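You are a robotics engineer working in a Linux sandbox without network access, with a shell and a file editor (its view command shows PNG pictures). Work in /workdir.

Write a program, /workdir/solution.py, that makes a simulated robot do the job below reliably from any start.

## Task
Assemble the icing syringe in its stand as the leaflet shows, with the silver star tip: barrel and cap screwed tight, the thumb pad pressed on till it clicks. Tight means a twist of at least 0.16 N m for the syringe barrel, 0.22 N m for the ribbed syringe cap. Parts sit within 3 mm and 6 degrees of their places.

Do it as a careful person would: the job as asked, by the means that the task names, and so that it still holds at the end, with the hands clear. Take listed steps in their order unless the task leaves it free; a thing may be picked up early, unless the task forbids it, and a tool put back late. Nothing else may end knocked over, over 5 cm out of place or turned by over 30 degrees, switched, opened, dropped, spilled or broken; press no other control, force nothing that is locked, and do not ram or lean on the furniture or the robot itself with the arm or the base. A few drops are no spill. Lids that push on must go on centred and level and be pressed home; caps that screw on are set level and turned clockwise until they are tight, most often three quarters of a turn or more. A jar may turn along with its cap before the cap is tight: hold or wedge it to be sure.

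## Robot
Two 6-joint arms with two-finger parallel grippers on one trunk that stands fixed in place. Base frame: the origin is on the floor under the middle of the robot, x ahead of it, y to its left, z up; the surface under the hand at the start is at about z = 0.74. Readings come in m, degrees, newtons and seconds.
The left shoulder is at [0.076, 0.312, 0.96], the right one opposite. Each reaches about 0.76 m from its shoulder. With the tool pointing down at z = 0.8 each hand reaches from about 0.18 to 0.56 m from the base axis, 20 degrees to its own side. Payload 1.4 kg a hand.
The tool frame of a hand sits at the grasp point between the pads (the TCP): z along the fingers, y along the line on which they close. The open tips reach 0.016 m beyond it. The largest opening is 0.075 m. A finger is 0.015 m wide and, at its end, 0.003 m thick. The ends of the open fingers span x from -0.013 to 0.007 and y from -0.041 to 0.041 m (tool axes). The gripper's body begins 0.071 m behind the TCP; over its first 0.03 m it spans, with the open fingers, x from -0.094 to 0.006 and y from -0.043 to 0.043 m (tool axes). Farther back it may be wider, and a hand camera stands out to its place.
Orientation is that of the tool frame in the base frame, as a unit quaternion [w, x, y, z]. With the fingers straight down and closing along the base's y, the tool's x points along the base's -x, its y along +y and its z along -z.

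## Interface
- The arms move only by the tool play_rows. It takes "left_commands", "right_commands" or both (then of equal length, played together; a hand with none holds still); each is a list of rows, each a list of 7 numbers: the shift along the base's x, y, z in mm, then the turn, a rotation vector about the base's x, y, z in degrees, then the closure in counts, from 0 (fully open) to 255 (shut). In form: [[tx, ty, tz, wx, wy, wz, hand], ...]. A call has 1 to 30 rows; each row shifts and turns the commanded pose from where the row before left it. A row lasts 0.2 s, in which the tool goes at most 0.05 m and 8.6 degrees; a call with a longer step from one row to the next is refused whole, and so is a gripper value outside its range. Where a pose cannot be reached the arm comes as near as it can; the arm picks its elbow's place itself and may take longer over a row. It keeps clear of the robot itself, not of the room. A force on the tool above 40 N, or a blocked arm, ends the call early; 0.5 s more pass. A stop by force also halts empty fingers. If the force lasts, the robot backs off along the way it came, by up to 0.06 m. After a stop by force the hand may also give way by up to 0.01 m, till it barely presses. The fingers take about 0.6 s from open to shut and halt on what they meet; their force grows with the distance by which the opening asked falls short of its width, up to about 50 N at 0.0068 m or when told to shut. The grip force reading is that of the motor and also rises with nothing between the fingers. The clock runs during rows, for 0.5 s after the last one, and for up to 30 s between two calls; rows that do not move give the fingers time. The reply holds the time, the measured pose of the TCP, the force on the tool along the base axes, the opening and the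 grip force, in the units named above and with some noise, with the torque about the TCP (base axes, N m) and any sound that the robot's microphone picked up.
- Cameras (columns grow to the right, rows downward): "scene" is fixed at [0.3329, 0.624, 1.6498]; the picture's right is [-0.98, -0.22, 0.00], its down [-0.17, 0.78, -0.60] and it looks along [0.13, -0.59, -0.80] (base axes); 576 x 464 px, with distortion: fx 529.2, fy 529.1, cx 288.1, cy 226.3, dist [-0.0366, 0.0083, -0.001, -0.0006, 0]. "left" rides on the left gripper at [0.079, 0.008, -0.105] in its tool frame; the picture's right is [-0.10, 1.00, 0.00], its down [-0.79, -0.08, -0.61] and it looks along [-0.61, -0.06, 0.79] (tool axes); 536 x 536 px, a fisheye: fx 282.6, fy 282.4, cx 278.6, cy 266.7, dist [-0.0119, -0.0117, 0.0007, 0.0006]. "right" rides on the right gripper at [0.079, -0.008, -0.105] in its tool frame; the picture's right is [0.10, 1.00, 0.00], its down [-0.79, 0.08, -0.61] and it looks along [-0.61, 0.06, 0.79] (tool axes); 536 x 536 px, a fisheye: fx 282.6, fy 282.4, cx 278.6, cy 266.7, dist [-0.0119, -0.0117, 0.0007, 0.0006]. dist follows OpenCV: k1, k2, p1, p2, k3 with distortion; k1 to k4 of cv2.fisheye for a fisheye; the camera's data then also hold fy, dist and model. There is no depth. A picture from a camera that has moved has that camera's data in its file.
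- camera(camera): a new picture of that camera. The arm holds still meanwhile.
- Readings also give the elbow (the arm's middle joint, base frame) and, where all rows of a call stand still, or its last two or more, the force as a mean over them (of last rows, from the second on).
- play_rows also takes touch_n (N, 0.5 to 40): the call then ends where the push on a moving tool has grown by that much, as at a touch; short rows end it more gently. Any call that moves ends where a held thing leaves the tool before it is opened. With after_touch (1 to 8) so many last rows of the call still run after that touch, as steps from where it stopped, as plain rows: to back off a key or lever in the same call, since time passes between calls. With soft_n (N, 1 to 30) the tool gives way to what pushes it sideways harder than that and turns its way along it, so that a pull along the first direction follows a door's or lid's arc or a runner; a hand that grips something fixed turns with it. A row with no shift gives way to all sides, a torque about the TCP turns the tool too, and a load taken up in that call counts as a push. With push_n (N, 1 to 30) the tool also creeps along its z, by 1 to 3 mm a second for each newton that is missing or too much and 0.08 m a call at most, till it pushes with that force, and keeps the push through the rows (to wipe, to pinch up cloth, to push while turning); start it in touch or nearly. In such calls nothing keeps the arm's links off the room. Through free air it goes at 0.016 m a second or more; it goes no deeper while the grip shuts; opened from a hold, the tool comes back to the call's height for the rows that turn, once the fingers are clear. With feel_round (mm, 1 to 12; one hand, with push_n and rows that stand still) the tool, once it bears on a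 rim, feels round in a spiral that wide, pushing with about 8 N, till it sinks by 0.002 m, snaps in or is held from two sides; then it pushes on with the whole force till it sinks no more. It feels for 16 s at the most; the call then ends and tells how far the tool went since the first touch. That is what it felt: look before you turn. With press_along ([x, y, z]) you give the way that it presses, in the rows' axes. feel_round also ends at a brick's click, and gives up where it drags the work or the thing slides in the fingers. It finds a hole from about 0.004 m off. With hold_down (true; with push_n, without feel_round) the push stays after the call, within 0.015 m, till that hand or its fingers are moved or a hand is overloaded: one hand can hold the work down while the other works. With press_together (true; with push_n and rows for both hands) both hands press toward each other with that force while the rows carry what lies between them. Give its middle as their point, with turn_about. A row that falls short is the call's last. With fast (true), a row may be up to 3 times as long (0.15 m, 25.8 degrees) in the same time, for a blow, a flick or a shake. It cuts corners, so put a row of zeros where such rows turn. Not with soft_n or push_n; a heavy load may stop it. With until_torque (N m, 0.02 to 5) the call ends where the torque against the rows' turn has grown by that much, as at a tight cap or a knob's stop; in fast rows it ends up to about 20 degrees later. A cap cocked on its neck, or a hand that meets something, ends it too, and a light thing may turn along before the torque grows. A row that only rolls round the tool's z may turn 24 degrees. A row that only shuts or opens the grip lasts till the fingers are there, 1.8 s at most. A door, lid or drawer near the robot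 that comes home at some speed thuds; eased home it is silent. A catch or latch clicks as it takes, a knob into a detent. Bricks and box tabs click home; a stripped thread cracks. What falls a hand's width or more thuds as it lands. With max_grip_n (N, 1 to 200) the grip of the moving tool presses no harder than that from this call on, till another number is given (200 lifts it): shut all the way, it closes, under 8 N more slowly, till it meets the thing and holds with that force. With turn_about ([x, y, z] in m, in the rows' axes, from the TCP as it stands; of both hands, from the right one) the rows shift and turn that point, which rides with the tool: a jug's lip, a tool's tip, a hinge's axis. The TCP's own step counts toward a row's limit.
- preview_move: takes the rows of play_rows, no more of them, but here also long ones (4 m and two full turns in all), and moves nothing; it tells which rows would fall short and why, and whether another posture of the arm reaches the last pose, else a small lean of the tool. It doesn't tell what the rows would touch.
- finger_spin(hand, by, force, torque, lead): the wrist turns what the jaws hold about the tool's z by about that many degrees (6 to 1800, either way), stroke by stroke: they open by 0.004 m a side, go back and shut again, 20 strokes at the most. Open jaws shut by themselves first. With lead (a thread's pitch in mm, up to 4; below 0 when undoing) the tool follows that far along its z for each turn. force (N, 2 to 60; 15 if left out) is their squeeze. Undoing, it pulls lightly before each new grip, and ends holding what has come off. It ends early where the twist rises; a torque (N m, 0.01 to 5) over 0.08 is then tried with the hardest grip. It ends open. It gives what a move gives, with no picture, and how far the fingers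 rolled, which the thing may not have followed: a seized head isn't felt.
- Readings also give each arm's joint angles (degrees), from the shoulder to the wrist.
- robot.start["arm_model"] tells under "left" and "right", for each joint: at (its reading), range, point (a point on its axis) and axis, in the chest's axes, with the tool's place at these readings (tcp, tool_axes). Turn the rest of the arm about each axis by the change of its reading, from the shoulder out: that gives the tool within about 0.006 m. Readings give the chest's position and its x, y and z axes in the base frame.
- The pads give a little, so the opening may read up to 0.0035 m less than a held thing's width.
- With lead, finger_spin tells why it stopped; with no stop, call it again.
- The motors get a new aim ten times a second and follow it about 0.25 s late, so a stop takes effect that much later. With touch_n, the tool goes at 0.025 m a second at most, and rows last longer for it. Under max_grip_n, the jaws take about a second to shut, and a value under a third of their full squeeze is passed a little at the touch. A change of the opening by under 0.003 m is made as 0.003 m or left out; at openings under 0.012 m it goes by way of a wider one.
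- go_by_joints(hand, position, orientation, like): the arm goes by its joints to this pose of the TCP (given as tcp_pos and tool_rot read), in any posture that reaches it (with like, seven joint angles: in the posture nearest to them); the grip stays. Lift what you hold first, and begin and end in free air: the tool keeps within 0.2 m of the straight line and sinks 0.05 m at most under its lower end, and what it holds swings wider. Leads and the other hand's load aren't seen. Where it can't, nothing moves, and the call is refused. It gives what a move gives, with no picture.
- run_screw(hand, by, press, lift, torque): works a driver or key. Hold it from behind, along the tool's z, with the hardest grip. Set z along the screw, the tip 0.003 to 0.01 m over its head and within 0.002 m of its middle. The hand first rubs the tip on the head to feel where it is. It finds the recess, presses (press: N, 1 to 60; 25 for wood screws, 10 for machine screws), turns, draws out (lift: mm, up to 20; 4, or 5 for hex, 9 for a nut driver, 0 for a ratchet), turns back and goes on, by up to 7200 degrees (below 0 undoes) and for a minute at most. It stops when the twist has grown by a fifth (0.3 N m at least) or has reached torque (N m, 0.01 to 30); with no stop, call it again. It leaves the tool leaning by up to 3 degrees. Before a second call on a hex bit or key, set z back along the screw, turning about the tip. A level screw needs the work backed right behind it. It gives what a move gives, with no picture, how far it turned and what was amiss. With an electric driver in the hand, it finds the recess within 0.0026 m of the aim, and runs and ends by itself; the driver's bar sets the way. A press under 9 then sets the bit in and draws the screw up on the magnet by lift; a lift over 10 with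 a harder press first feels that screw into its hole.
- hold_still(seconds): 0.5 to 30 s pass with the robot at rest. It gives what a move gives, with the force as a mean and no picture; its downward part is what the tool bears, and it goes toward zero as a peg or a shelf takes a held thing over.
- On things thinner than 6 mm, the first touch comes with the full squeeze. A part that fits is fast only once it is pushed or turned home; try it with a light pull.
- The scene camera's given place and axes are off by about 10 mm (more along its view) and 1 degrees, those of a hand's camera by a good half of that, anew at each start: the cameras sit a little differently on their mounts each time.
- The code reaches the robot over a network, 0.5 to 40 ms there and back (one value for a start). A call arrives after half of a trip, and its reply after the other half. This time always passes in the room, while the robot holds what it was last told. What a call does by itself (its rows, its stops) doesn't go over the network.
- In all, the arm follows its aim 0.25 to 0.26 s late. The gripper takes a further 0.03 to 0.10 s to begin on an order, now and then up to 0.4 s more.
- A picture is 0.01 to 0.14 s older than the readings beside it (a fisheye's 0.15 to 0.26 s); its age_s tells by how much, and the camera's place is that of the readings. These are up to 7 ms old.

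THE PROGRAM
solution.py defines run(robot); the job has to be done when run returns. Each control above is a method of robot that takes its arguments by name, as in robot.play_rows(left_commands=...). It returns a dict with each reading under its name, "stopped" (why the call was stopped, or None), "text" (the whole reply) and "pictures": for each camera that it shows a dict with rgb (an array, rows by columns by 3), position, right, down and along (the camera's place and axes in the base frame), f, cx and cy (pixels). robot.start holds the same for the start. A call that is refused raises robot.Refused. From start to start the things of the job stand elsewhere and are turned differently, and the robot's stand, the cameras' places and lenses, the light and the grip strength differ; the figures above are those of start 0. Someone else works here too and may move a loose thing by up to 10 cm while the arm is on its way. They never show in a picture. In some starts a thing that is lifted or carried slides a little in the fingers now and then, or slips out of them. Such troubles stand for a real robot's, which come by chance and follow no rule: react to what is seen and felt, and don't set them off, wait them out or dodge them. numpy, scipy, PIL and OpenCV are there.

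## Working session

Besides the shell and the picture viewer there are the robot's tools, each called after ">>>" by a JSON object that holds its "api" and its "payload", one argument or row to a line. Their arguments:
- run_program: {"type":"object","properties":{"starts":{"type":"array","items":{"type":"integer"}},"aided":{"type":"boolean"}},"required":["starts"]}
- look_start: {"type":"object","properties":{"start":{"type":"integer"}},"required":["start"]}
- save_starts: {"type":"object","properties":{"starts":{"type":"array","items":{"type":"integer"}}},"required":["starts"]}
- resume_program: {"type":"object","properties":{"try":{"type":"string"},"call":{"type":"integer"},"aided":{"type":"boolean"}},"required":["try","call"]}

Start 0 reads:
t: 0.0
left_tcp_pos: [0.2481, 0.4794, 0.9711]
left_tool_rot: [-0.002, -0.006, 1.0, -0.001]
left_force: [-0.6, 0.4, -0.2]
left_wrist_torque: [0.03, 0.01, -0.04]
left_finger_gap: 0.0749
left_grasp_force: 0.0
left_joint angles: [-37.9, 4.9, 0.0, 101.6, 73.7, 90.0, -37.2]
left_elbow: [0.0939, 0.3261, 1.2231]
right_tcp_pos: [0.277, -0.4421, 1.0172]
right_tool_rot: [-0.005, 0.006, 1.0, -0.002]
right_force: [0.3, 0.3, -0.1]
right_wrist_torque: [0.04, 0.0, 0.01]
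right_finger_gap: 0.0749
right_grasp_force: 0.0
right_joint angles: [-28.4, 6.3, 0.0, 89.5, 84.6, 90.4, -27.7]
right_elbow: [0.103, -0.323, 1.2221]
chest position: [-0.0001, -0.0002, 0.9599]
chest axes: [[1.0, -0.0004, 0.0], [0.0004, 1.0, 0.0], [0.0, 0.0, 1.0]]
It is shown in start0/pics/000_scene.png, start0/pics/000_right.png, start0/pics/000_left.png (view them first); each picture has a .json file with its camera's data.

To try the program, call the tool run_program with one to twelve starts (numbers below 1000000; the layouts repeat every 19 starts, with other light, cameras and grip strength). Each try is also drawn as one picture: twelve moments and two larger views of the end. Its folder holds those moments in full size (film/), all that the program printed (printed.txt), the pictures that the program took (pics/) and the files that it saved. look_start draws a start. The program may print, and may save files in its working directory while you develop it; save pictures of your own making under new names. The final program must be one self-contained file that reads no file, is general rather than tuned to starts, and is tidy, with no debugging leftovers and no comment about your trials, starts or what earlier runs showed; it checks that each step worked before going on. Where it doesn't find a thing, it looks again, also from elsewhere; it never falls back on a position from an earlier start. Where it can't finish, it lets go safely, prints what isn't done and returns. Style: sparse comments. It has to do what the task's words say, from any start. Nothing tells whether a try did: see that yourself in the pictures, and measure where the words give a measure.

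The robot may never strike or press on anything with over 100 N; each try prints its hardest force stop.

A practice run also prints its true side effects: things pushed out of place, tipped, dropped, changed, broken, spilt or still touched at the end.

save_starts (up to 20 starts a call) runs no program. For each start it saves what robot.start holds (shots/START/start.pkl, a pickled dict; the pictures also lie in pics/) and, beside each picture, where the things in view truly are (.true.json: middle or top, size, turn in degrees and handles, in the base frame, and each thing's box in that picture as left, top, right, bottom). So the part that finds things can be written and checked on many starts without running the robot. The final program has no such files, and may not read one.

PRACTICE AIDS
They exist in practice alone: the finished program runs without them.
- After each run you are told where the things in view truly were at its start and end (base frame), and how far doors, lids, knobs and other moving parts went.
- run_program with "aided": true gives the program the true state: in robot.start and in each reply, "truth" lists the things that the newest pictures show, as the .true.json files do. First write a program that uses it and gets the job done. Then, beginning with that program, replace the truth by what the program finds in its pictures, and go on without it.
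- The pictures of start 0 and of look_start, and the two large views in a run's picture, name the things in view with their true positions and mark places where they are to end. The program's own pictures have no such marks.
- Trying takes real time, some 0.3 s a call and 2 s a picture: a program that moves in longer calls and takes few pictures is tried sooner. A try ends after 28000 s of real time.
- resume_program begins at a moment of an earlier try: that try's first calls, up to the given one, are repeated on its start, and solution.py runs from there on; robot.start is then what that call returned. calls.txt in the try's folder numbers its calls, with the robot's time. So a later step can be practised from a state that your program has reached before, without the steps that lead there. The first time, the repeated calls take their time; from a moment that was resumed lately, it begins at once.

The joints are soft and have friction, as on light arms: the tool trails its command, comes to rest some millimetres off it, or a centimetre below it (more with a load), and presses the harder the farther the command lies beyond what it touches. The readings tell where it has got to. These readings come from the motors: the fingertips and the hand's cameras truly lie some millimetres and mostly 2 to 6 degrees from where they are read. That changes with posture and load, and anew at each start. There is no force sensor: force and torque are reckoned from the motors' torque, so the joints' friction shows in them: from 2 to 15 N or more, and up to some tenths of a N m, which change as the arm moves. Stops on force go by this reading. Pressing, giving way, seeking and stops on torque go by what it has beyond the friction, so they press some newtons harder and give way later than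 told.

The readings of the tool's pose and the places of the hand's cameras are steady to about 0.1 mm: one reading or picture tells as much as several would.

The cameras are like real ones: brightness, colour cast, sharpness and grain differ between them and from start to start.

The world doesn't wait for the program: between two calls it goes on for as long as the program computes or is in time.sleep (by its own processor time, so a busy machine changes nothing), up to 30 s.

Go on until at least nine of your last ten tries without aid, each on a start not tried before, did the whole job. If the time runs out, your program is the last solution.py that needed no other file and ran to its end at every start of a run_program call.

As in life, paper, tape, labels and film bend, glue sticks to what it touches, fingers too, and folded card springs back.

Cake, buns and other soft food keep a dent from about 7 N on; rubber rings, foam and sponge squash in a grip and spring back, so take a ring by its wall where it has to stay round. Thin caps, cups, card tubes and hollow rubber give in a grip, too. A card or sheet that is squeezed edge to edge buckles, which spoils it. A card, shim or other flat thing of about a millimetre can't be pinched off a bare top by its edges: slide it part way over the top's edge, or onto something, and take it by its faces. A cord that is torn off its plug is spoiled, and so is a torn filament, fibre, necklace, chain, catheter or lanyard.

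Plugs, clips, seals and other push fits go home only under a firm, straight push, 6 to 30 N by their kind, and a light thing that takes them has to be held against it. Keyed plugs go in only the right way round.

```bash
cd /workdir; ls -laR . | head -50; cat start0/pics/*.json; nproc; free -g; python -V
```

```text
.:
total 16
drwxr-xr-x  4 agent agent 4096 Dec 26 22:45 .
drwxr-xr-x 22 root  root  4096 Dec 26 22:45 ..
drwxr-xr-x  2 agent agent 4096 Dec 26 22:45 pics
drwxr-xr-x  3 agent agent 4096 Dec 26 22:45 start0

./pics:
total 8
drwxr-xr-x 2 agent agent 4096 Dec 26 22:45 .
drwxr-xr-x 4 agent agent 4096 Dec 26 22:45 ..

./start0:
total 12
drwxr-xr-x 3 agent agent 4096 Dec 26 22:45 .
drwxr-xr-x 4 agent agent 4096 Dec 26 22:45 ..
drwxr-xr-x 2 agent agent 4096 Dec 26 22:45 pics

./start0/pics:
total 1140
drwxr-xr-x 2 agent agent   4096 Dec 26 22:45 .
drwxr-xr-x 3 agent agent   4096 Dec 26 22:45 ..
-rw-r--r-- 1 agent agent    275 Jan  1  1970 000_left.json
-rw-r--r-- 1 agent agent 307204 Jan  1  1970 000_left.png
-rw-r--r-- 1 agent agent    275 Jan  1  1970 000_right.json
-rw-r--r-- 1 agent agent 404765 Jan  1  1970 000_right.png
-rw-r--r-- 1 agent agent    277 Jan  1  1970 000_scene.json
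-rw-r--r-- 1 agent agent 426243 Jan  1  1970 000_scene.png
{"position": [0.1695, 0.4862, 1.076], "right": [0.085, 0.9964, -0.0013], "down": [0.7899, -0.0665, 0.6097], "along": [0.6074, -0.0528, -0.7927], "f": 282.6, "cx": 278.6, "cy": 266.7, "fy": 282.4, "dist": [-0.0119, -0.0117, 0.0007, 0.0006], "model": "fisheye", "age_s": 0.214}{"position": [0.1992, -0.4485, 1.1223], "right": [-0.0861, 0.9963, -0.0021], "down": [0.794, 0.0699, 0.604], "along": [0.6019, 0.0503, -0.7971], "f": 282.6, "cx": 278.6, "cy": 266.7, "fy": 282.4, "dist": [-0.0119, -0.0117, 0.0007, 0.0006], "model": "fisheye", "age_s": 0.213}{"position": [0.3329, 0.624, 1.6498], "right": [-0.9765, -0.2157, 0.0], "down": [-0.1722, 0.7799, -0.6018], "along": [0.1298, -0.5876, -0.7986], "f": 529.2, "cx": 288.1, "cy": 226.3, "fy": 529.1, "dist": [-0.0366, 0.0083, -0.001, -0.0006, 0], "model": "radial", "age_s": 0.099}2
               total        used        free      shared  buff/cache   available
Mem:               3           0           3           0           0           3
Swap:              0           0           0
Python 3.13.15
```

View /workdir/start0/pics/000_scene.png

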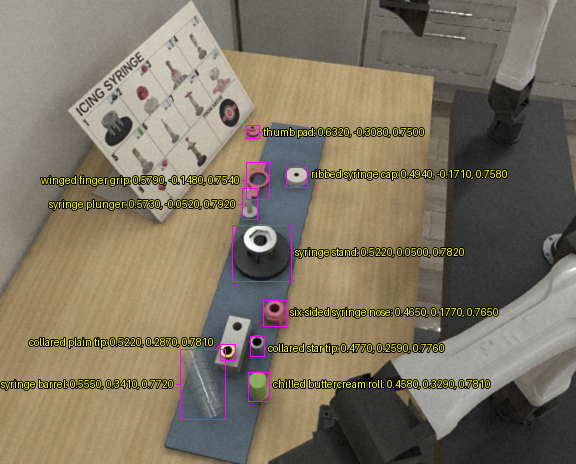

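View /workdir/start0/pics/000_right.png

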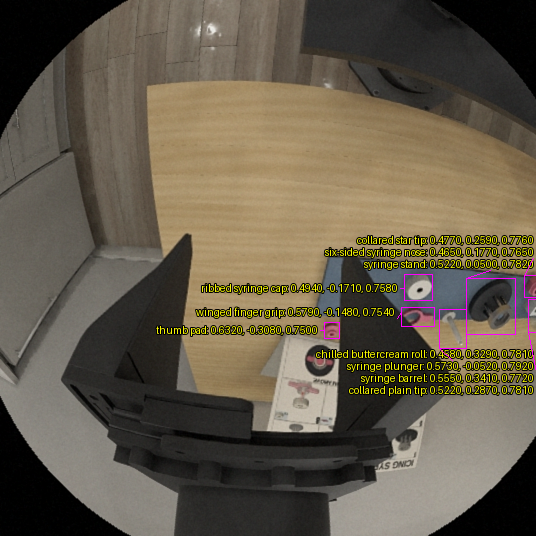

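View /workdir/start0/pics/000_left.png

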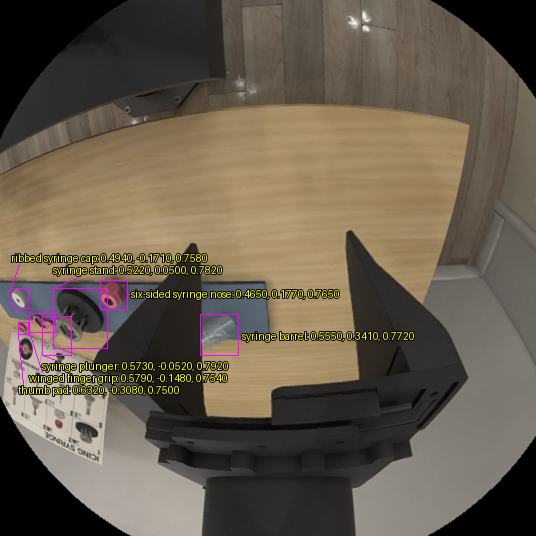

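>>> {"api": "save_starts", "payload": {
  "starts": [0,1,2,3,4,5,6,7,8,9,10,11,12,13,14,15,16,17,18]
}}

```text
shots/0: start.pkl, pics/000_scene.true.json, pics/000_right.true.json, pics/000_left.true.json
shots/1: start.pkl, pics/000_scene.true.json, pics/000_right.true.json, pics/000_left.true.json
shots/2: start.pkl, pics/000_scene.true.json, pics/000_right.true.json, pics/000_left.true.json
shots/3: start.pkl, pics/000_scene.true.json, pics/000_right.true.json, pics/000_left.true.json
shots/4: start.pkl, pics/000_scene.true.json, pics/000_right.true.json, pics/000_left.true.json
shots/5: start.pkl, pics/000_scene.true.json, pics/000_right.true.json, pics/000_left.true.json
shots/6: start.pkl, pics/000_scene.true.json, pics/000_right.true.json, pics/000_left.true.json
shots/7: start.pkl, pics/000_scene.true.json, pics/000_right.true.json, pics/000_left.true.json
shots/8: start.pkl, pics/000_scene.true.json, pics/000_right.true.json, pics/000_left.true.json
shots/9: start.pkl, pics/000_scene.true.json, pics/000_right.true.json, pics/000_left.true.json
shots/10: start.pkl, pics/000_scene.true.json, pics/000_right.true.json, pics/000_left.true.json
shots/11: start.pkl, pics/000_scene.true.json, pics/000_right.true.json, pics/000_left.true.json
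shots/12: start.pkl, pics/000_scene.true.json, pics/000_right.true.json, pics/000_left.true.json
shots/13: start.pkl, pics/000_scene.true.json, pics/000_right.true.json, pics/000_left.true.json
shots/14: start.pkl, pics/000_scene.true.json, pics/000_right.true.json, pics/000_left.true.json
shots/15: start.pkl, pics/000_scene.true.json, pics/000_right.true.json, pics/000_left.true.json
shots/16: start.pkl, pics/000_scene.true.json, pics/000_right.true.json, pics/000_left.true.json
shots/17: start.pkl, pics/000_scene.true.json, pics/000_right.true.json, pics/000_left.true.json
shots/18: start.pkl, pics/000_scene.true.json, pics/000_right.true.json, pics/000_left.true.json
```

```bash
cd /workdir; ls -R shots/0; cat shots/0/pics/000_scene.true.json; python -c "
import pickle
s=pickle.load(open('shots/0/start.pkl','rb'))
for k,v in s.items():
    if k=='pictures':
        for c,p in v.items(): print(c,{a:(b if a!='rgb' else b.shape) for a,b in p.items()})
    else: print(k,':',v)
"; pip list 2>/dev/null
```

```text
shots/0:
pics
start.pkl

shots/0/pics:
000_left.json
000_left.png
000_left.true.json
000_right.json
000_right.png
000_right.true.json
000_scene.json
000_scene.png
000_scene.true.json
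{"time_s": 0.0, "things": [{"name": "syringe stand", "centre": [0.522, 0.05, 0.782], "size": [0.12, 0.12, 0.064], "yaw": -90.0, "tilt": 0, "foot_top_z": [0.75, 0.814], "box": [232, 225, 291, 281]}, {"name": "six-sided syringe nose", "centre": [0.465, 0.177, 0.765], "size": [0.04, 0.046, 0.03], "yaw": 93.0, "tilt": 0, "foot_top_z": [0.75, 0.78], "box": [263, 300, 286, 326]}, {"name": "collared star tip", "centre": [0.477, 0.259, 0.776], "size": [0.024, 0.024, 0.053], "yaw": -77.0, "tilt": 0, "foot_top_z": [0.75, 0.803], "box": [250, 336, 264, 356]}, {"name": "chilled buttercream roll", "centre": [0.458, 0.329, 0.781], "size": [0.032, 0.032, 0.062], "yaw": 102.0, "tilt": 0, "foot_top_z": [0.75, 0.812], "box": [248, 372, 269, 401]}, {"name": "syringe plunger", "centre": [0.573, -0.052, 0.792], "size": [0.033, 0.033, 0.084], "yaw": 80.0, "tilt": 0, "foot_top_z": [0.75, 0.834], "box": [242, 188, 257, 219]}, {"name": "winged finger grip", "centre": [0.579, -0.148, 0.754], "size": [0.106, 0.051, 0.009], "yaw": -88.0, "tilt": 0, "foot_top_z": [0.75, 0.759], "box": [246, 162, 269, 199]}, {"name": "syringe barrel", "centre": [0.555, 0.341, 0.772], "size": [0.044, 0.044, 0.112], "yaw": 132.0, "tilt": 90, "foot_top_z": [0.75, 0.794], "box": [180, 349, 225, 419]}, {"name": "ribbed syringe cap", "centre": [0.494, -0.171, 0.758], "size": [0.049, 0.049, 0.017], "yaw": -167.0, "tilt": 0, "foot_top_z": [0.75, 0.767], "box": [286, 167, 307, 187]}, {"name": "thumb pad", "centre": [0.632, -0.308, 0.75], "size": [0.032, 0.032, 0.02], "yaw": 34.0, "tilt": 180, "foot_top_z": [0.74, 0.76], "box": [246, 125, 259, 138]}, {"name": "collared plain tip", "centre": [0.522, 0.287, 0.781], "size": [0.024, 0.024, 0.053], "yaw": -90.0, "tilt": 0, "foot_top_z": [0.754, 0.807], "box": [220, 344, 235, 360]}]}stopped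 : None
text : t: 0.0
left_tcp_pos: [0.2481, 0.4794, 0.9711]
left_tool_rot: [-0.002, -0.006, 1.0, -0.001]
left_force: [-0.6, 0.4, -0.2]
left_wrist_torque: [0.03, 0.01, -0.04]
left_finger_gap: 0.0749
left_grasp_force: 0.0
left_joint angles: [-37.9, 4.9, 0.0, 101.6, 73.7, 90.0, -37.2]
left_elbow: [0.0939, 0.3261, 1.2231]
right_tcp_pos: [0.277, -0.4421, 1.0172]
right_tool_rot: [-0.005, 0.006, 1.0, -0.002]
right_force: [0.3, 0.3, -0.1]
right_wrist_torque: [0.04, 0.0, 0.01]
right_finger_gap: 0.0749
right_grasp_force: 0.0
right_joint angles: [-28.4, 6.3, 0.0, 89.5, 84.6, 90.4, -27.7]
right_elbow: [0.103, -0.323, 1.2221]
chest position: [-0.0001, -0.0002, 0.9599]
chest axes: [[1.0, -0.0004, 0.0], [0.0004, 1.0, 0.0], [0.0, 0.0, 1.0]]
t : 0.0
left_tcp_pos : [0.2481, 0.4794, 0.9711]
left_tool_rot : [-0.002, -0.006, 1.0, -0.001]
left_force : [-0.6, 0.4, -0.2]
left_wrist_torque : [0.03, 0.01, -0.04]
left_finger_gap : 0.0749
left_grasp_force : 0.0
left_joint angles : [-37.9, 4.9, 0.0, 101.6, 73.7, 90.0, -37.2]
left_elbow : [0.0939, 0.3261, 1.2231]
right_tcp_pos : [0.277, -0.4421, 1.0172]
right_tool_rot : [-0.005, 0.006, 1.0, -0.002]
right_force : [0.3, 0.3, -0.1]
right_wrist_torque : [0.04, 0.0, 0.01]
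right_finger_gap : 0.0749
right_grasp_force : 0.0
right_joint angles : [-28.4, 6.3, 0.0, 89.5, 84.6, 90.4, -27.7]
right_elbow : [0.103, -0.323, 1.2221]
chest position : [-0.0001, -0.0002, 0.9599]
chest axes : [[1.0, -0.0004, 0.0], [0.0004, 1.0, 0.0], [0.0, 0.0, 1.0]]
scene {'position': array([0.3329, 0.624 , 1.6498]), 'right': array([-0.9765, -0.2157,  0.    ]), 'down': array([-0.1722,  0.7799, -0.6018]), 'along': array([ 0.1298, -0.5876, -0.7986]), 'f': 529.2, 'cx': 288.1, 'cy': 226.3, 'fy': 529.1, 'dist': array([-0.0366,  0.0083, -0.001 , -0.0006,  0.    ]), 'model': 'radial', 'age_s': 0.099, 'rgb': (464, 576, 3)}
right {'position': array([ 0.1992, -0.4485,  1.1223]), 'right': array([-0.0861,  0.9963, -0.0021]), 'down': array([0.794 , 0.0699, 0.604 ]), 'along': array([ 0.6019,  0.0503, -0.7971]), 'f': 282.6, 'cx': 278.6, 'cy': 266.7, 'fy': 282.4, 'dist': array([-0.0119, -0.0117,  0.0007,  0.0006]), 'model': 'fisheye', 'age_s': 0.213, 'rgb': (536, 536, 3)}
left {'position': array([0.1695, 0.4862, 1.076 ]), 'right': array([ 0.085 ,  0.9964, -0.0013]), 'down': array([ 0.7899, -0.0665,  0.6097]), 'along': array([ 0.6074, -0.0528, -0.7927]), 'f': 282.6, 'cx': 278.6, 'cy': 266.7, 'fy': 282.4, 'dist': array([-0.0119, -0.0117,  0.0007,  0.0006]), 'model': 'fisheye', 'age_s': 0.214, 'rgb': (536, 536, 3)}
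arm_model : {'left': {'at': [-37.86, 4.91, 0.0, 101.55, 73.73, 90.03, -37.17], 'range': [[-148.0, 173.0], [-88.0, 118.0], [0.0, 0.0], [2.0, 175.0], [-88.0, 88.0], [2.0, 178.0], [-118.0, 118.0]], 'point': [[0.06, 0.3, -0.0409], [0.0758, 0.3123, 0.0], [0.0758, 0.3123, 0.0], [0.0936, 0.3261, 0.263], [0.2926, 0.4808, 0.2511], [0.3235, 0.5049, 0.177], [0.2922, 0.4806, 0.1418]], 'axis': [[0.0, 0.0, -1.0], [-0.6138, 0.7895, 0.0], [0.0, 0.0, 0.0], [-0.6138, 0.7895, 0.0], [-0.6138, 0.7895, 0.0], [0.7895, 0.6138, -0.0033], [0.0029, 0.0015, 1.0]], 'slides': [False, False, False, False, False, False, False], 'tcp': [0.2479, 0.4798, 0.011], 'tool_axes': [[-0.9999, -0.0121, 0.003], [-0.0121, 0.9999, -0.0015], [-0.0029, -0.0015, -1.0]]}, 'right': {'at': [-28.37, 6.35, 0.0, 89.49, 84.55, 90.45, -27.68], 'range': [[-148.0, 173.0], [-88.0, 118.0], [0.0, 0.0], [2.0, 175.0], [-88.0, 88.0], [2.0, 178.0], [-118.0, 118.0]], 'point': [[0.06, -0.3, -0.0409], [0.0776, -0.3095, 0.0], [0.0776, -0.3095, 0.0], [0.1033, -0.3234, 0.2624], [0.3231, -0.4421, 0.2971], [0.3574, -0.4606, 0.2229], [0.3223, -0.442, 0.1878]], 'axis': [[0.0, 0.0, 1.0], [0.4752, 0.8799, 0.0], [0.0, 0.0, 0.0], [0.4752, 0.8799, 0.0], [0.4752, 0.8799, 0.0], [-0.8799, 0.4752, 0.0068], [-0.0097, -0.0037, -0.9999]], 'slides': [False, False, False, False, False, False, False], 'tcp': [0.2771, -0.4419, 0.0573], 'tool_axes': [[-0.9999, 0.012, 0.0097], [0.0119, 0.9999, -0.0038], [-0.0097, -0.0037, -0.9999]]}}
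```

```bash
cd /workdir; mkdir -p v; cat > mont.py <<'E'
import sys,cv2,numpy as np
def mont(ims,cols,out,scale=1.0):
    ims=[cv2.resize(i,None,fx=scale,fy=scale,interpolation=cv2.INTER_AREA if scale<1 else cv2.INTER_CUBIC) for i in ims]
    h=max(i.shape[0] for i in ims);w=max(i.shape[1] for i in ims)
    rows=(len(ims)+cols-1)//cols
    M=np.zeros((rows*h,cols*w,3),np.uint8)
    for k,i in enumerate(ims):
        M[(k//cols)*h:(k//cols)*h+i.shape[0],(k%cols)*w:(k%cols)*w+i.shape[1]]=i
    cv2.imwrite(out,M)
if __name__=='__main__':
    out=sys.argv[1];cols=int(sys.argv[2]);sc=float(sys.argv[3])
    mont([cv2.imread(f) for f in sys.argv[4:]],cols,out,sc)
E
python mont.py v/a.png 3 1 shots/{1,2,3,4,5,6}/pics/000_scene.png
python mont.py v/b.png 3 1 shots/{7,8,9,10,11,12}/pics/000_scene.png
python mont.py v/c.png 3 1 shots/{13,14,15,16,17,18}/pics/000_scene.png
python -c "
import cv2
i=cv2.imread('shots/0/pics/000_scene.png')
cv2.imwrite('v/d.png',cv2.resize(i[0:240,50:290],None,fx=4,fy=4,interpolation=cv2.INTER_CUBIC))
"
```

```text
(no output)
```

View /workdir/v/d.png

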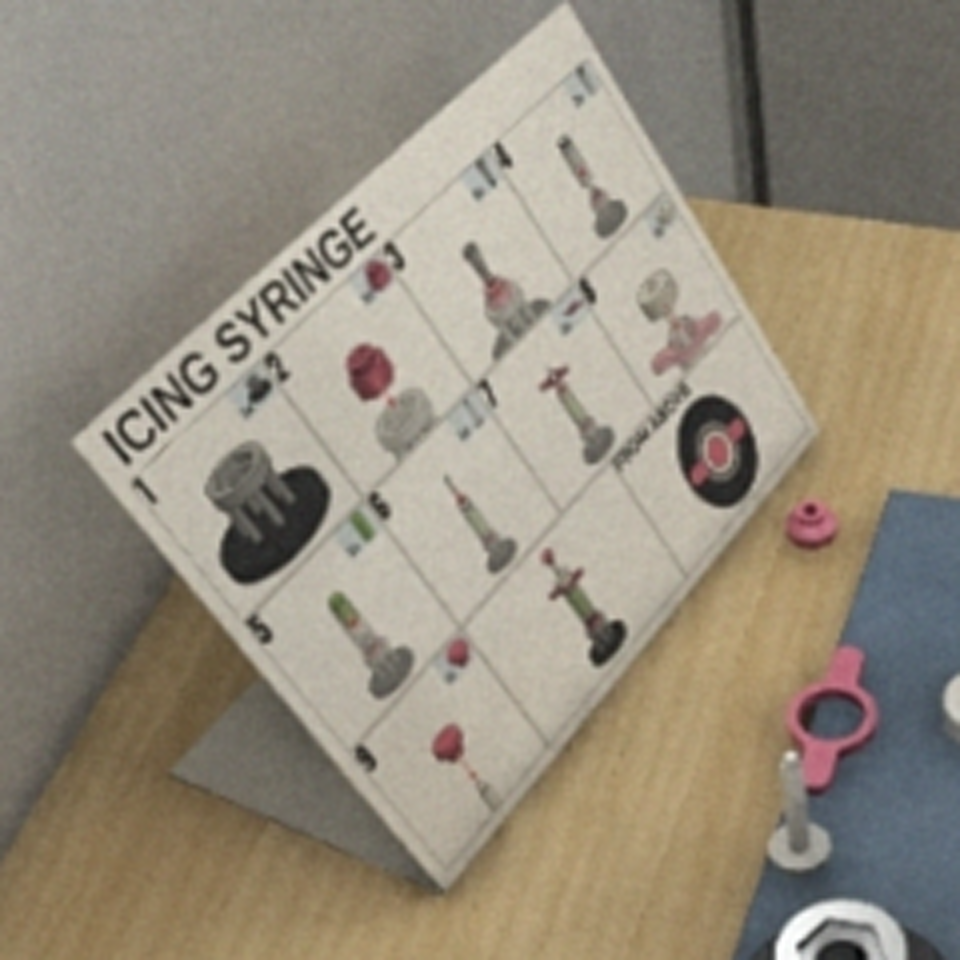

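View /workdir/v/a.png

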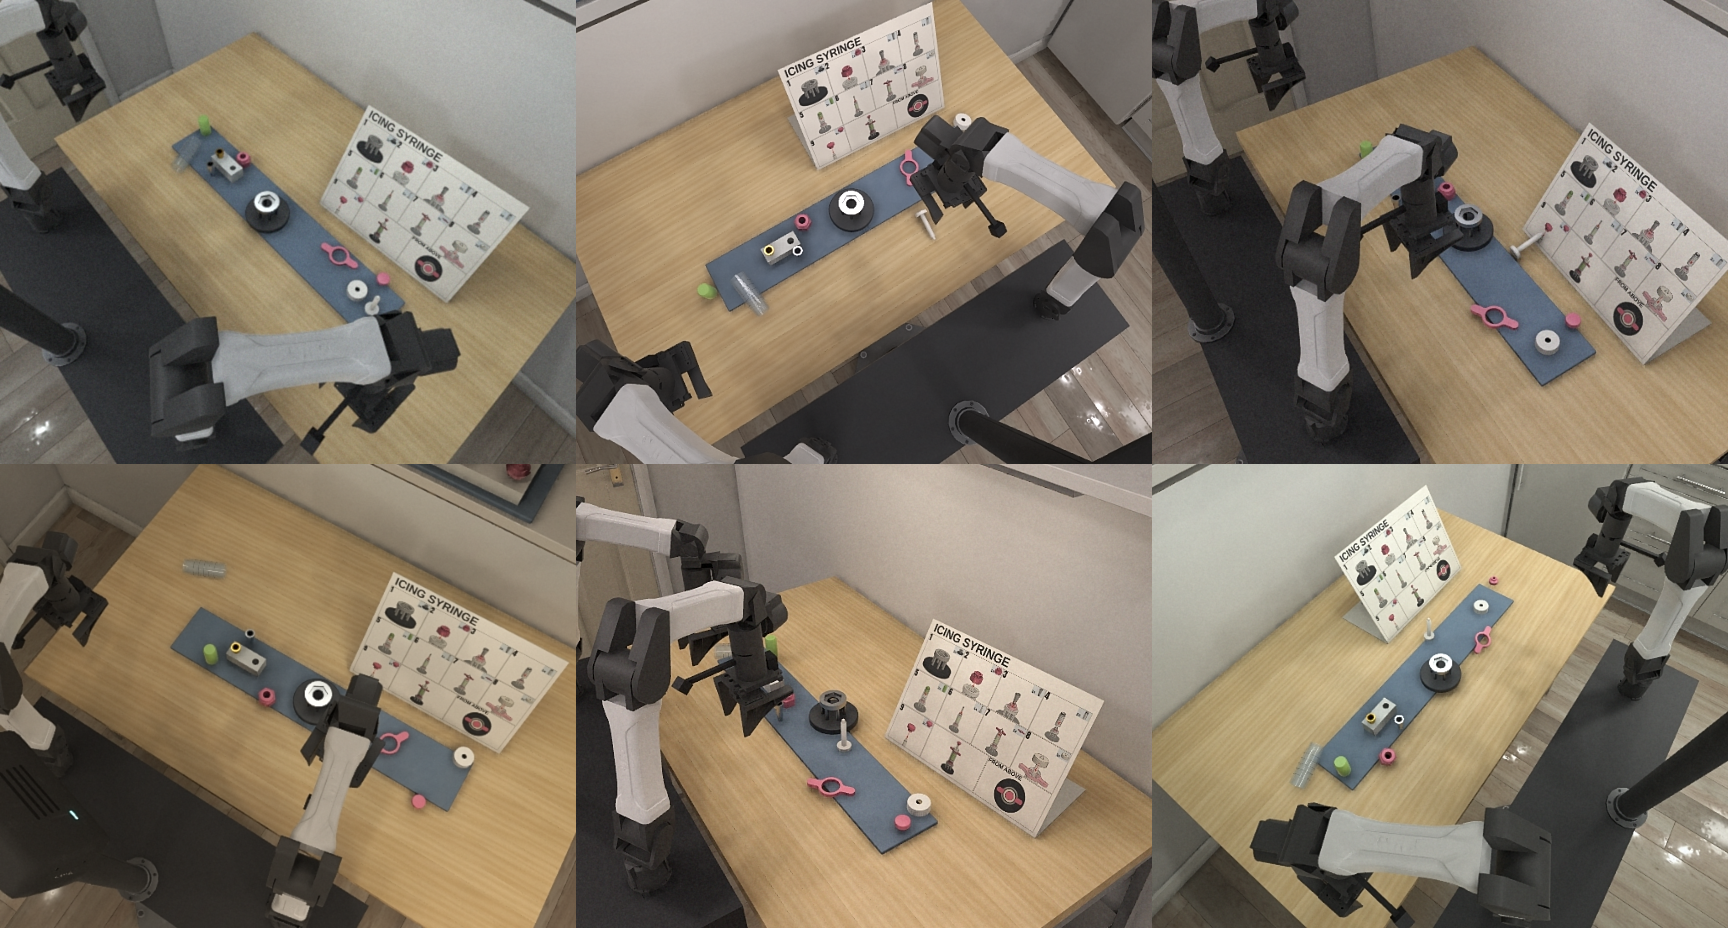

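```bash
cd /workdir; cat > truth.py <<'E'
import json,glob
def truth(s):
    d={}
    for c in ('scene','left','right'):
        for t in json.load(open(f'shots/{s}/pics/000_{c}.true.json'))['things']:
            d[t['name']]=t
    return d
if __name__=='__main__':
    names=list(truth(0))
    alln=set()
    for s in range(19): alln|=set(truth(s))
    for n in sorted(alln):
        print(n)
        for s in range(19):
            t=truth(s).get(n)
            print('  ',s,None if t is None else (t['centre'],t['size'],t['yaw'],t['tilt'],t['foot_top_z'],{k:v for k,v in t.items() if k not in('name','centre','size','yaw','tilt','foot_top_z','box')}))
E
python truth.py
```

```text
chilled buttercream roll
   0 ([0.458, 0.329, 0.781], [0.032, 0.032, 0.062], 102.0, 0, [0.75, 0.812], {})
   1 ([0.562, 0.369, 0.781], [0.032, 0.032, 0.062], -111.0, 0, [0.75, 0.812], {})
   2 ([0.519, 0.369, 0.771], [0.032, 0.032, 0.062], -7.0, 0, [0.74, 0.802], {})
   3 ([0.458, 0.353, 0.781], [0.032, 0.032, 0.062], -37.0, 0, [0.75, 0.812], {})
   4 ([0.481, 0.187, 0.781], [0.032, 0.032, 0.062], -4.0, 0, [0.75, 0.812], {})
   5 ([0.589, 0.328, 0.781], [0.032, 0.032, 0.062], 180.0, 0, [0.75, 0.812], {})
   6 ([0.55, 0.274, 0.781], [0.032, 0.032, 0.062], -130.0, 0, [0.75, 0.812], {})
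   7 ([0.589, 0.387, 0.756], [0.032, 0.032, 0.062], 90.0, 90, [0.736, 0.776], {})
   8 ([0.549, 0.349, 0.781], [0.032, 0.032, 0.062], 118.0, 0, [0.75, 0.812], {})
   9 ([0.552, 0.464, 0.771], [0.032, 0.032, 0.062], 88.0, 0, [0.74, 0.802], {})
   10 ([0.553, 0.345, 0.781], [0.032, 0.032, 0.062], 116.0, 0, [0.75, 0.812], {})
   11 ([0.543, 0.422, 0.771], [0.032, 0.032, 0.062], 102.0, 0, [0.74, 0.802], {})
   12 ([0.543, 0.235, 0.781], [0.032, 0.032, 0.062], 118.0, 0, [0.75, 0.812], {})
   13 ([0.466, 0.479, 0.781], [0.032, 0.032, 0.062], -60.0, 0, [0.75, 0.812], {})
   14 ([0.63, 0.347, 0.756], [0.032, 0.032, 0.062], 91.0, 90, [0.74, 0.772], {})
   15 ([0.507, 0.498, 0.756], [0.032, 0.032, 0.062], 179.0, 90, [0.734, 0.778], {})
   16 ([0.46, 0.241, 0.781], [0.032, 0.032, 0.062], -129.0, 0, [0.75, 0.812], {})
   17 ([0.588, 0.312, 0.756], [0.032, 0.032, 0.062], -90.0, 90, [0.734, 0.778], {})
   18 ([0.542, 0.275, 0.781], [0.032, 0.032, 0.062], 146.0, 0, [0.75, 0.812], {})
collared plain tip
   0 ([0.522, 0.287, 0.781], [0.024, 0.024, 0.053], -90.0, 0, [0.754, 0.807], {})
   1 ([0.522, 0.237, 0.781], [0.024, 0.024, 0.053], -90.0, 0, [0.754, 0.807], {})
   2 ([0.522, 0.187, 0.781], [0.024, 0.024, 0.053], -90.0, 0, [0.754, 0.807], {})
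   3 ([0.522, 0.237, 0.781], [0.024, 0.024, 0.053], -90.0, 0, [0.754, 0.807], {})
   4 ([0.522, 0.137, 0.781], [0.024, 0.024, 0.053], -90.0, 0, [0.754, 0.807], {})
   5 ([0.522, 0.237, 0.781], [0.024, 0.024, 0.053], -90.0, 0, [0.754, 0.807], {})
   6 None
   7 ([0.472, 0.237, 0.781], [0.024, 0.024, 0.053], -90.0, 0, [0.754, 0.807], {})
   8 ([0.522, 0.237, 0.781], [0.024, 0.024, 0.053], -90.0, 0, [0.754, 0.807], {})
   9 ([0.472, 0.287, 0.781], [0.024, 0.024, 0.053], -90.0, 0, [0.754, 0.807], {})
   10 ([0.572, 0.187, 0.781], [0.024, 0.024, 0.053], -90.0, 0, [0.754, 0.807], {})
   11 ([0.522, 0.237, 0.781], [0.024, 0.024, 0.053], -90.0, 0, [0.754, 0.807], {})
   12 ([0.522, 0.137, 0.781], [0.024, 0.024, 0.053], -90.0, 0, [0.754, 0.807], {})
   13 ([0.522, 0.337, 0.781], [0.024, 0.024, 0.053], -90.0, 0, [0.754, 0.807], {})
   14 ([0.522, 0.237, 0.781], [0.024, 0.024, 0.053], -90.0, 0, [0.754, 0.807], {})
   15 ([0.522, 0.287, 0.781], [0.024, 0.024, 0.053], -90.0, 0, [0.754, 0.807], {})
   16 ([0.522, 0.187, 0.781], [0.024, 0.024, 0.053], -90.0, 0, [0.754, 0.807], {})
   17 ([0.472, 0.187, 0.781], [0.024, 0.024, 0.053], -90.0, 0, [0.754, 0.807], {})
   18 ([0.522, 0.137, 0.781], [0.024, 0.024, 0.053], -90.0, 0, [0.754, 0.807], {})
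collared star tip
   0 ([0.477, 0.259, 0.776], [0.024, 0.024, 0.053], -77.0, 0, [0.75, 0.803], {})
   1 ([0.477, 0.221, 0.776], [0.024, 0.024, 0.053], 9.0, 0, [0.75, 0.803], {})
   2 ([0.485, 0.127, 0.776], [0.024, 0.024, 0.053], -13.0, 0, [0.75, 0.803], {})
   3 ([0.439, 0.16, 0.766], [0.024, 0.024, 0.053], 114.0, 0, [0.74, 0.793], {})
   4 ([0.574, 0.129, 0.776], [0.024, 0.024, 0.053], -22.0, 0, [0.75, 0.803], {})
   5 ([0.476, 0.062, 0.776], [0.024, 0.024, 0.053], -38.0, 0, [0.75, 0.803], {})
   6 ([0.511, 0.097, 0.776], [0.024, 0.024, 0.053], 53.0, 0, [0.75, 0.803], {})
   7 ([0.395, 0.327, 0.766], [0.024, 0.024, 0.053], 176.0, 0, [0.74, 0.793], {})
   8 ([0.47, 0.109, 0.776], [0.024, 0.024, 0.053], 100.0, 0, [0.75, 0.803], {})
   9 ([0.421, 0.306, 0.776], [0.024, 0.024, 0.053], -140.0, 0, [0.75, 0.803], {})
   10 ([0.61, 0.205, 0.776], [0.024, 0.024, 0.053], -13.0, 0, [0.75, 0.803], {})
   11 ([0.489, 0.185, 0.776], [0.024, 0.024, 0.053], 22.0, 0, [0.75, 0.803], {})
   12 ([0.619, 0.094, 0.749], [0.024, 0.024, 0.053], 89.0, 82, [0.729, 0.769], {})
   13 ([0.619, 0.197, 0.749], [0.024, 0.024, 0.053], -128.0, 82, [0.732, 0.766], {})
   14 ([0.482, 0.143, 0.776], [0.024, 0.024, 0.053], -132.0, 0, [0.75, 0.803], {})
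   15 ([0.406, 0.335, 0.749], [0.024, 0.024, 0.053], 82.0, 82, [0.729, 0.769], {})
   16 ([0.599, 0.048, 0.766], [0.024, 0.024, 0.053], -5.0, 0, [0.74, 0.793], {})
   17 ([0.392, 0.271, 0.766], [0.024, 0.024, 0.053], -6.0, 0, [0.74, 0.793], {})
   18 ([0.44, 0.271, 0.766], [0.024, 0.024, 0.053], 25.0, 0, [0.74, 0.793], {})
ribbed syringe cap
   0 ([0.494, -0.171, 0.758], [0.049, 0.049, 0.017], -167.0, 0, [0.75, 0.767], {})
   1 ([0.522, -0.3, 0.758], [0.049, 0.049, 0.017], -90.0, 0, [0.75, 0.767], {})
   2 ([0.59, -0.465, 0.754], [0.049, 0.049, 0.017], -15.0, 13, [0.738, 0.77], {})
   3 ([0.516, -0.333, 0.758], [0.049, 0.049, 0.017], 118.0, 0, [0.75, 0.767], {})
   4 ([0.586, -0.471, 0.758], [0.049, 0.049, 0.017], -93.0, 0, [0.75, 0.767], {})
   5 ([0.581, -0.349, 0.758], [0.049, 0.049, 0.017], 88.0, 0, [0.75, 0.767], {})
   6 ([0.572, -0.4, 0.758], [0.049, 0.049, 0.017], -90.0, 0, [0.75, 0.767], {})
   7 ([0.472, -0.3, 0.758], [0.049, 0.049, 0.017], -90.0, 0, [0.75, 0.767], {})
   8 ([0.59, -0.375, 0.758], [0.049, 0.049, 0.017], -113.0, 0, [0.75, 0.767], {})
   9 ([0.551, -0.293, 0.756], [0.049, 0.049, 0.017], -79.0, 19, [0.739, 0.773], {})
   10 ([0.488, -0.391, 0.755], [0.049, 0.049, 0.017], -35.0, 16, [0.737, 0.773], {})
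   11 ([0.558, -0.315, 0.758], [0.049, 0.049, 0.017], -45.0, 0, [0.75, 0.767], {})
   12 ([0.522, -0.4, 0.758], [0.049, 0.049, 0.017], -90.0, 0, [0.75, 0.767], {})
   13 ([0.534, -0.236, 0.758], [0.049, 0.049, 0.017], -22.0, 0, [0.75, 0.767], {})
   14 ([0.514, -0.322, 0.758], [0.049, 0.049, 0.017], 139.0, 0, [0.75, 0.767], {})
   15 ([0.581, -0.257, 0.758], [0.049, 0.049, 0.017], -142.0, 0, [0.75, 0.767], {})
   16 ([0.556, -0.353, 0.758], [0.049, 0.049, 0.017], -17.0, 0, [0.75, 0.767], {})
   17 ([0.539, -0.26, 0.758], [0.049, 0.049, 0.017], 160.0, 0, [0.75, 0.767], {})
   18 ([0.486, -0.373, 0.758], [0.049, 0.049, 0.017], -112.0, 0, [0.75, 0.767], {})
six-sided syringe nose
   0 ([0.465, 0.177, 0.765], [0.04, 0.046, 0.03], 93.0, 0, [0.75, 0.78], {})
   1 ([0.573, 0.199, 0.765], [0.04, 0.046, 0.03], 12.0, 0, [0.75, 0.78], {})
   2 ([0.557, 0.078, 0.765], [0.04, 0.046, 0.03], 31.0, 0, [0.75, 0.78], {})
   3 ([0.568, 0.138, 0.765], [0.04, 0.046, 0.03], 51.0, 0, [0.75, 0.78], {})
   4 ([0.465, 0.011, 0.765], [0.04, 0.046, 0.03], -111.0, 0, [0.75, 0.78], {})
   5 ([0.522, 0.115, 0.765], [0.04, 0.046, 0.03], -90.0, 0, [0.75, 0.78], {})
   6 ([0.484, 0.183, 0.76], [0.04, 0.046, 0.03], -179.0, 17, [0.74, 0.781], {})
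   7 ([0.383, 0.22, 0.76], [0.04, 0.046, 0.03], -3.0, 16, [0.74, 0.78], {})
   8 ([0.577, 0.14, 0.765], [0.04, 0.046, 0.03], -59.0, 0, [0.75, 0.78], {})
   9 ([0.386, 0.197, 0.761], [0.04, 0.046, 0.03], 3.0, 18, [0.74, 0.781], {})
   10 ([0.48, 0.19, 0.76], [0.04, 0.046, 0.03], 115.0, 15, [0.737, 0.782], {})
   11 ([0.485, 0.115, 0.765], [0.04, 0.046, 0.03], 32.0, 0, [0.75, 0.78], {})
   12 ([0.557, -0.043, 0.765], [0.04, 0.046, 0.03], -77.0, 0, [0.75, 0.78], {})
   13 ([0.591, 0.27, 0.765], [0.04, 0.046, 0.03], -168.0, 0, [0.75, 0.78], {})
   14 ([0.438, 0.228, 0.761], [0.04, 0.046, 0.03], 60.0, 19, [0.737, 0.785], {})
   15 ([0.442, 0.283, 0.762], [0.04, 0.046, 0.03], 87.0, 21, [0.74, 0.785], {})
   16 ([0.462, 0.115, 0.765], [0.04, 0.046, 0.03], -138.0, 0, [0.75, 0.78], {})
   17 ([0.408, 0.12, 0.765], [0.04, 0.046, 0.03], -11.0, 0, [0.75, 0.78], {})
   18 ([0.587, 0.155, 0.765], [0.04, 0.046, 0.03], -6.0, 0, [0.75, 0.78], {})
syringe barrel
   0 ([0.555, 0.341, 0.772], [0.044, 0.044, 0.112], 132.0, 90, [0.75, 0.794], {})
   1 ([0.46, 0.32, 0.772], [0.044, 0.044, 0.112], 109.0, 90, [0.75, 0.794], {})
   2 ([0.457, 0.281, 0.772], [0.044, 0.044, 0.112], -90.0, 90, [0.75, 0.794], {})
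   3 ([0.545, 0.291, 0.772], [0.044, 0.044, 0.112], 47.0, 90, [0.75, 0.794], {})
   4 ([0.687, 0.352, 0.762], [0.044, 0.044, 0.112], -157.0, 90, [0.738, 0.786], {})
   5 ([0.503, 0.381, 0.772], [0.044, 0.044, 0.112], -112.0, 90, [0.75, 0.794], {})
   6 ([0.629, 0.321, 0.769], [0.044, 0.044, 0.112], 142.0, 82, [0.738, 0.8], {})
   7 ([0.467, 0.417, 0.769], [0.044, 0.044, 0.112], 130.0, 100, [0.735, 0.803], {})
   8 ([0.47, 0.297, 0.772], [0.044, 0.044, 0.112], -34.0, 90, [0.75, 0.794], {})
   9 ([0.553, 0.392, 0.77], [0.044, 0.044, 0.112], -1.0, 82, [0.735, 0.804], {})
   10 ([0.612, 0.463, 0.762], [0.044, 0.044, 0.112], -73.0, 90, [0.731, 0.793], {})
   11 ([0.581, 0.353, 0.772], [0.044, 0.044, 0.112], -144.0, 90, [0.75, 0.794], {})
   12 ([0.469, 0.21, 0.772], [0.044, 0.044, 0.112], -97.0, 90, [0.747, 0.796], {})
   13 ([0.55, 0.456, 0.772], [0.044, 0.044, 0.112], 139.0, 90, [0.748, 0.796], {})
   14 ([0.487, 0.379, 0.772], [0.044, 0.044, 0.112], -46.0, 90, [0.747, 0.796], {})
   15 ([0.588, 0.361, 0.772], [0.044, 0.044, 0.112], -133.0, 90, [0.75, 0.794], {})
   16 ([0.581, 0.325, 0.772], [0.044, 0.044, 0.112], 5.0, 90, [0.75, 0.794], {})
   17 ([0.461, 0.378, 0.768], [0.044, 0.044, 0.112], 129.0, 99, [0.735, 0.801], {})
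   18 ([0.507, 0.199, 0.772], [0.044, 0.044, 0.112], -169.0, 90, [0.75, 0.794], {})
syringe leaflet
   0 None
   1 None
   2 ([0.763, -0.245, 0.873], [0.42, 0.193, 0.265], -92.0, 0, [0.74, 1.005], {})
   3 None
   4 None
   5 None
   6 None
   7 None
   8 None
   9 None
   10 None
   11 None
   12 None
   13 None
   14 None
   15 None
   16 None
   17 None
   18 None
syringe parts board
   0 None
   1 None
   2 ([0.522, -0.05, 0.763], [0.8, 0.14, 0.046], -90.0, 0, [0.74, 0.786], {})
   3 ([0.522, 0.0, 0.763], [0.8, 0.14, 0.046], -90.0, 0, [0.74, 0.786], {})
   4 ([0.522, -0.1, 0.763], [0.8, 0.14, 0.046], -90.0, 0, [0.74, 0.786], {})
   5 ([0.522, 0.0, 0.763], [0.8, 0.14, 0.046], -90.0, 0, [0.74, 0.786], {})
   6 None
   7 ([0.472, 0.0, 0.763], [0.8, 0.14, 0.046], -90.0, 0, [0.74, 0.786], {})
   8 ([0.522, 0.0, 0.763], [0.8, 0.14, 0.046], -90.0, 0, [0.74, 0.786], {})
   9 None
   10 None
   11 None
   12 None
   13 ([0.522, 0.1, 0.763], [0.8, 0.14, 0.046], -90.0, 0, [0.74, 0.786], {})
   14 ([0.522, 0.0, 0.763], [0.8, 0.14, 0.046], -90.0, 0, [0.74, 0.786], {})
   15 None
   16 ([0.522, -0.05, 0.763], [0.8, 0.14, 0.046], -90.0, 0, [0.74, 0.786], {})
   17 ([0.472, -0.05, 0.763], [0.8, 0.14, 0.046], -90.0, 0, [0.74, 0.786], {})
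   18 ([0.522, -0.1, 0.763], [0.8, 0.14, 0.046], -90.0, 0, [0.74, 0.786], {})
syringe plunger
   0 ([0.573, -0.052, 0.792], [0.033, 0.033, 0.084], 80.0, 0, [0.75, 0.834], {})
   1 ([0.515, -0.355, 0.792], [0.033, 0.033, 0.084], 176.0, 0, [0.75, 0.834], {})
   2 ([0.382, -0.202, 0.751], [0.033, 0.033, 0.084], 107.0, 99, [0.723, 0.779], {})
   3 ([0.637, -0.107, 0.766], [0.033, 0.033, 0.084], 111.0, 75, [0.733, 0.799], {})
   4 ([0.553, -0.195, 0.792], [0.033, 0.033, 0.084], 52.0, 0, [0.75, 0.834], {})
   5 ([0.552, -0.108, 0.792], [0.033, 0.033, 0.084], -43.0, 0, [0.75, 0.834], {})
   6 ([0.638, -0.204, 0.792], [0.033, 0.033, 0.084], -35.0, 0, [0.75, 0.834], {})
   7 ([0.6, -0.282, 0.773], [0.033, 0.033, 0.084], -157.0, 61, [0.736, 0.81], {})
   8 ([0.564, -0.11, 0.792], [0.033, 0.033, 0.084], -69.0, 0, [0.75, 0.834], {})
   9 ([0.472, -0.065, 0.792], [0.033, 0.033, 0.084], -90.0, 0, [0.75, 0.834], {})
   10 ([0.536, -0.095, 0.792], [0.033, 0.033, 0.084], 20.0, 0, [0.75, 0.834], {})
   11 ([0.582, -0.178, 0.792], [0.033, 0.033, 0.084], 106.0, 0, [0.75, 0.834], {})
   12 ([0.637, -0.417, 0.751], [0.033, 0.033, 0.084], 97.0, 99, [0.722, 0.78], {})
   13 ([0.379, 0.275, 0.751], [0.033, 0.033, 0.084], 79.0, 99, [0.722, 0.78], {})
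   14 ([0.499, -0.12, 0.792], [0.033, 0.033, 0.084], 22.0, 0, [0.75, 0.834], {})
   15 ([0.582, -0.053, 0.792], [0.033, 0.033, 0.084], -46.0, 0, [0.75, 0.834], {})
   16 ([0.58, 0.144, 0.792], [0.033, 0.033, 0.084], -56.0, 0, [0.75, 0.834], {})
   17 ([0.502, -0.193, 0.792], [0.033, 0.033, 0.084], -31.0, 0, [0.75, 0.834], {})
   18 ([0.554, -0.208, 0.792], [0.033, 0.033, 0.084], -110.0, 0, [0.75, 0.834], {})
syringe stand
   0 ([0.522, 0.05, 0.782], [0.12, 0.12, 0.064], -90.0, 0, [0.75, 0.814], {})
   1 ([0.507, 0.015, 0.782], [0.12, 0.12, 0.064], -179.0, 0, [0.75, 0.814], {})
   2 ([0.522, -0.05, 0.782], [0.12, 0.12, 0.064], -90.0, 0, [0.75, 0.814], {})
   3 ([0.546, 0.006, 0.782], [0.12, 0.12, 0.064], 11.0, 0, [0.75, 0.814], {})
   4 ([0.522, -0.1, 0.782], [0.12, 0.12, 0.064], -90.0, 0, [0.75, 0.814], {})
   5 ([0.587, -0.005, 0.782], [0.12, 0.12, 0.064], 83.0, 0, [0.75, 0.814], {})
   6 ([0.524, -0.106, 0.782], [0.12, 0.12, 0.064], 89.0, 0, [0.75, 0.814], {})
   7 ([0.558, 0.001, 0.78], [0.12, 0.12, 0.064], -100.0, 8, [0.739, 0.821], {})
   8 ([0.522, 0.0, 0.782], [0.12, 0.12, 0.064], -90.0, 0, [0.75, 0.814], {})
   9 ([0.533, 0.055, 0.782], [0.12, 0.12, 0.064], -15.0, 0, [0.75, 0.814], {})
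   10 ([0.515, 0.023, 0.782], [0.12, 0.12, 0.064], -157.0, 0, [0.75, 0.814], {})
   11 ([0.568, -0.007, 0.782], [0.12, 0.12, 0.064], -178.0, 0, [0.75, 0.814], {})
   12 ([0.504, -0.154, 0.782], [0.12, 0.12, 0.064], 101.0, 0, [0.75, 0.814], {})
   13 ([0.502, 0.077, 0.782], [0.12, 0.12, 0.064], 85.0, 0, [0.75, 0.814], {})
   14 ([0.533, 0.01, 0.782], [0.12, 0.12, 0.064], -1.0, 0, [0.75, 0.814], {})
   15 ([0.522, 0.05, 0.782], [0.12, 0.12, 0.064], -90.0, 0, [0.75, 0.814], {})
   16 ([0.608, -0.046, 0.78], [0.12, 0.12, 0.064], -80.0, 8, [0.739, 0.821], {})
   17 ([0.559, 0.056, 0.78], [0.12, 0.12, 0.064], -47.0, 8, [0.736, 0.823], {})
   18 ([0.522, -0.1, 0.782], [0.12, 0.12, 0.064], -90.0, 0, [0.75, 0.814], {})
thumb pad
   0 ([0.632, -0.308, 0.75], [0.032, 0.032, 0.02], 34.0, 180, [0.74, 0.76], {})
   1 ([0.59, -0.324, 0.76], [0.032, 0.032, 0.02], -45.0, 0, [0.75, 0.77], {})
   2 ([0.436, -0.313, 0.75], [0.032, 0.032, 0.02], 123.0, 0, [0.74, 0.76], {})
   3 ([0.59, -0.323, 0.76], [0.032, 0.032, 0.02], 154.0, 0, [0.75, 0.77], {})
   4 ([0.435, -0.429, 0.75], [0.032, 0.032, 0.02], 12.0, 0, [0.74, 0.76], {})
   5 ([0.522, -0.372, 0.76], [0.032, 0.032, 0.02], -90.0, 0, [0.75, 0.77], {})
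   6 ([0.608, -0.541, 0.75], [0.032, 0.032, 0.02], -35.0, 180, [0.74, 0.76], {})
   7 ([0.478, -0.411, 0.751], [0.032, 0.032, 0.02], 11.0, 3, [0.739, 0.762], {})
   8 ([0.477, -0.115, 0.76], [0.032, 0.032, 0.02], -25.0, 0, [0.75, 0.77], {})
   9 ([0.411, -0.099, 0.76], [0.032, 0.032, 0.02], -68.0, 0, [0.75, 0.77], {})
   10 ([0.63, -0.465, 0.753], [0.032, 0.032, 0.02], 159.0, 53, [0.729, 0.777], {})
   11 ([0.52, -0.198, 0.76], [0.032, 0.032, 0.02], -115.0, 0, [0.75, 0.77], {})
   12 ([0.435, -0.405, 0.75], [0.032, 0.032, 0.02], 54.0, 0, [0.74, 0.76], {})
   13 ([0.545, -0.314, 0.751], [0.032, 0.032, 0.02], -28.0, 3, [0.739, 0.762], {})
   14 ([0.563, -0.396, 0.76], [0.032, 0.032, 0.02], 170.0, 0, [0.75, 0.77], {})
   15 ([0.584, -0.362, 0.751], [0.032, 0.032, 0.02], 75.0, 3, [0.739, 0.762], {})
   16 ([0.44, -0.339, 0.751], [0.032, 0.032, 0.02], -118.0, 3, [0.739, 0.762], {})
   17 ([0.499, -0.42, 0.76], [0.032, 0.032, 0.02], 73.0, 0, [0.75, 0.77], {})
   18 ([0.59, -0.478, 0.76], [0.032, 0.032, 0.02], -127.0, 0, [0.75, 0.77], {})
winged finger grip
   0 ([0.579, -0.148, 0.754], [0.106, 0.051, 0.009], -88.0, 0, [0.75, 0.759], {})
   1 ([0.559, -0.204, 0.754], [0.106, 0.051, 0.009], -79.0, 0, [0.75, 0.759], {})
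   2 ([0.547, -0.251, 0.754], [0.106, 0.051, 0.009], -30.0, 0, [0.75, 0.759], {})
   3 ([0.461, -0.224, 0.754], [0.106, 0.051, 0.009], -59.0, 0, [0.75, 0.759], {})
   4 ([0.522, -0.303, 0.754], [0.106, 0.051, 0.009], -30.0, 0, [0.75, 0.759], {})
   5 ([0.459, -0.202, 0.754], [0.106, 0.051, 0.009], 128.0, 0, [0.75, 0.759], {})
   6 ([0.496, -0.291, 0.753], [0.106, 0.051, 0.009], -79.0, 19, [0.737, 0.768], {})
   7 ([0.491, -0.194, 0.754], [0.106, 0.051, 0.009], -31.0, 0, [0.75, 0.759], {})
   8 ([0.473, -0.185, 0.754], [0.106, 0.051, 0.009], -12.0, 0, [0.75, 0.759], {})
   9 ([0.415, -0.206, 0.754], [0.106, 0.051, 0.009], -63.0, 0, [0.75, 0.759], {})
   10 ([0.572, -0.253, 0.754], [0.106, 0.051, 0.009], -30.0, 0, [0.75, 0.759], {})
   11 ([0.437, -0.218, 0.751], [0.106, 0.051, 0.009], -105.0, 15, [0.737, 0.765], {})
   12 ([0.522, -0.303, 0.754], [0.106, 0.051, 0.009], -30.0, 0, [0.75, 0.759], {})
   13 ([0.45, -0.058, 0.754], [0.106, 0.051, 0.009], -86.0, 23, [0.739, 0.77], {})
   14 ([0.522, -0.203, 0.754], [0.106, 0.051, 0.009], -30.0, 0, [0.75, 0.759], {})
   15 ([0.463, -0.224, 0.754], [0.106, 0.051, 0.009], -30.0, 0, [0.75, 0.759], {})
   16 ([0.479, -0.241, 0.754], [0.106, 0.051, 0.009], -144.0, 0, [0.75, 0.759], {})
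   17 ([0.403, -0.227, 0.754], [0.106, 0.051, 0.009], 103.0, 0, [0.75, 0.759], {})
   18 ([0.487, -0.259, 0.754], [0.106, 0.051, 0.009], -81.0, 0, [0.75, 0.759], {})
```

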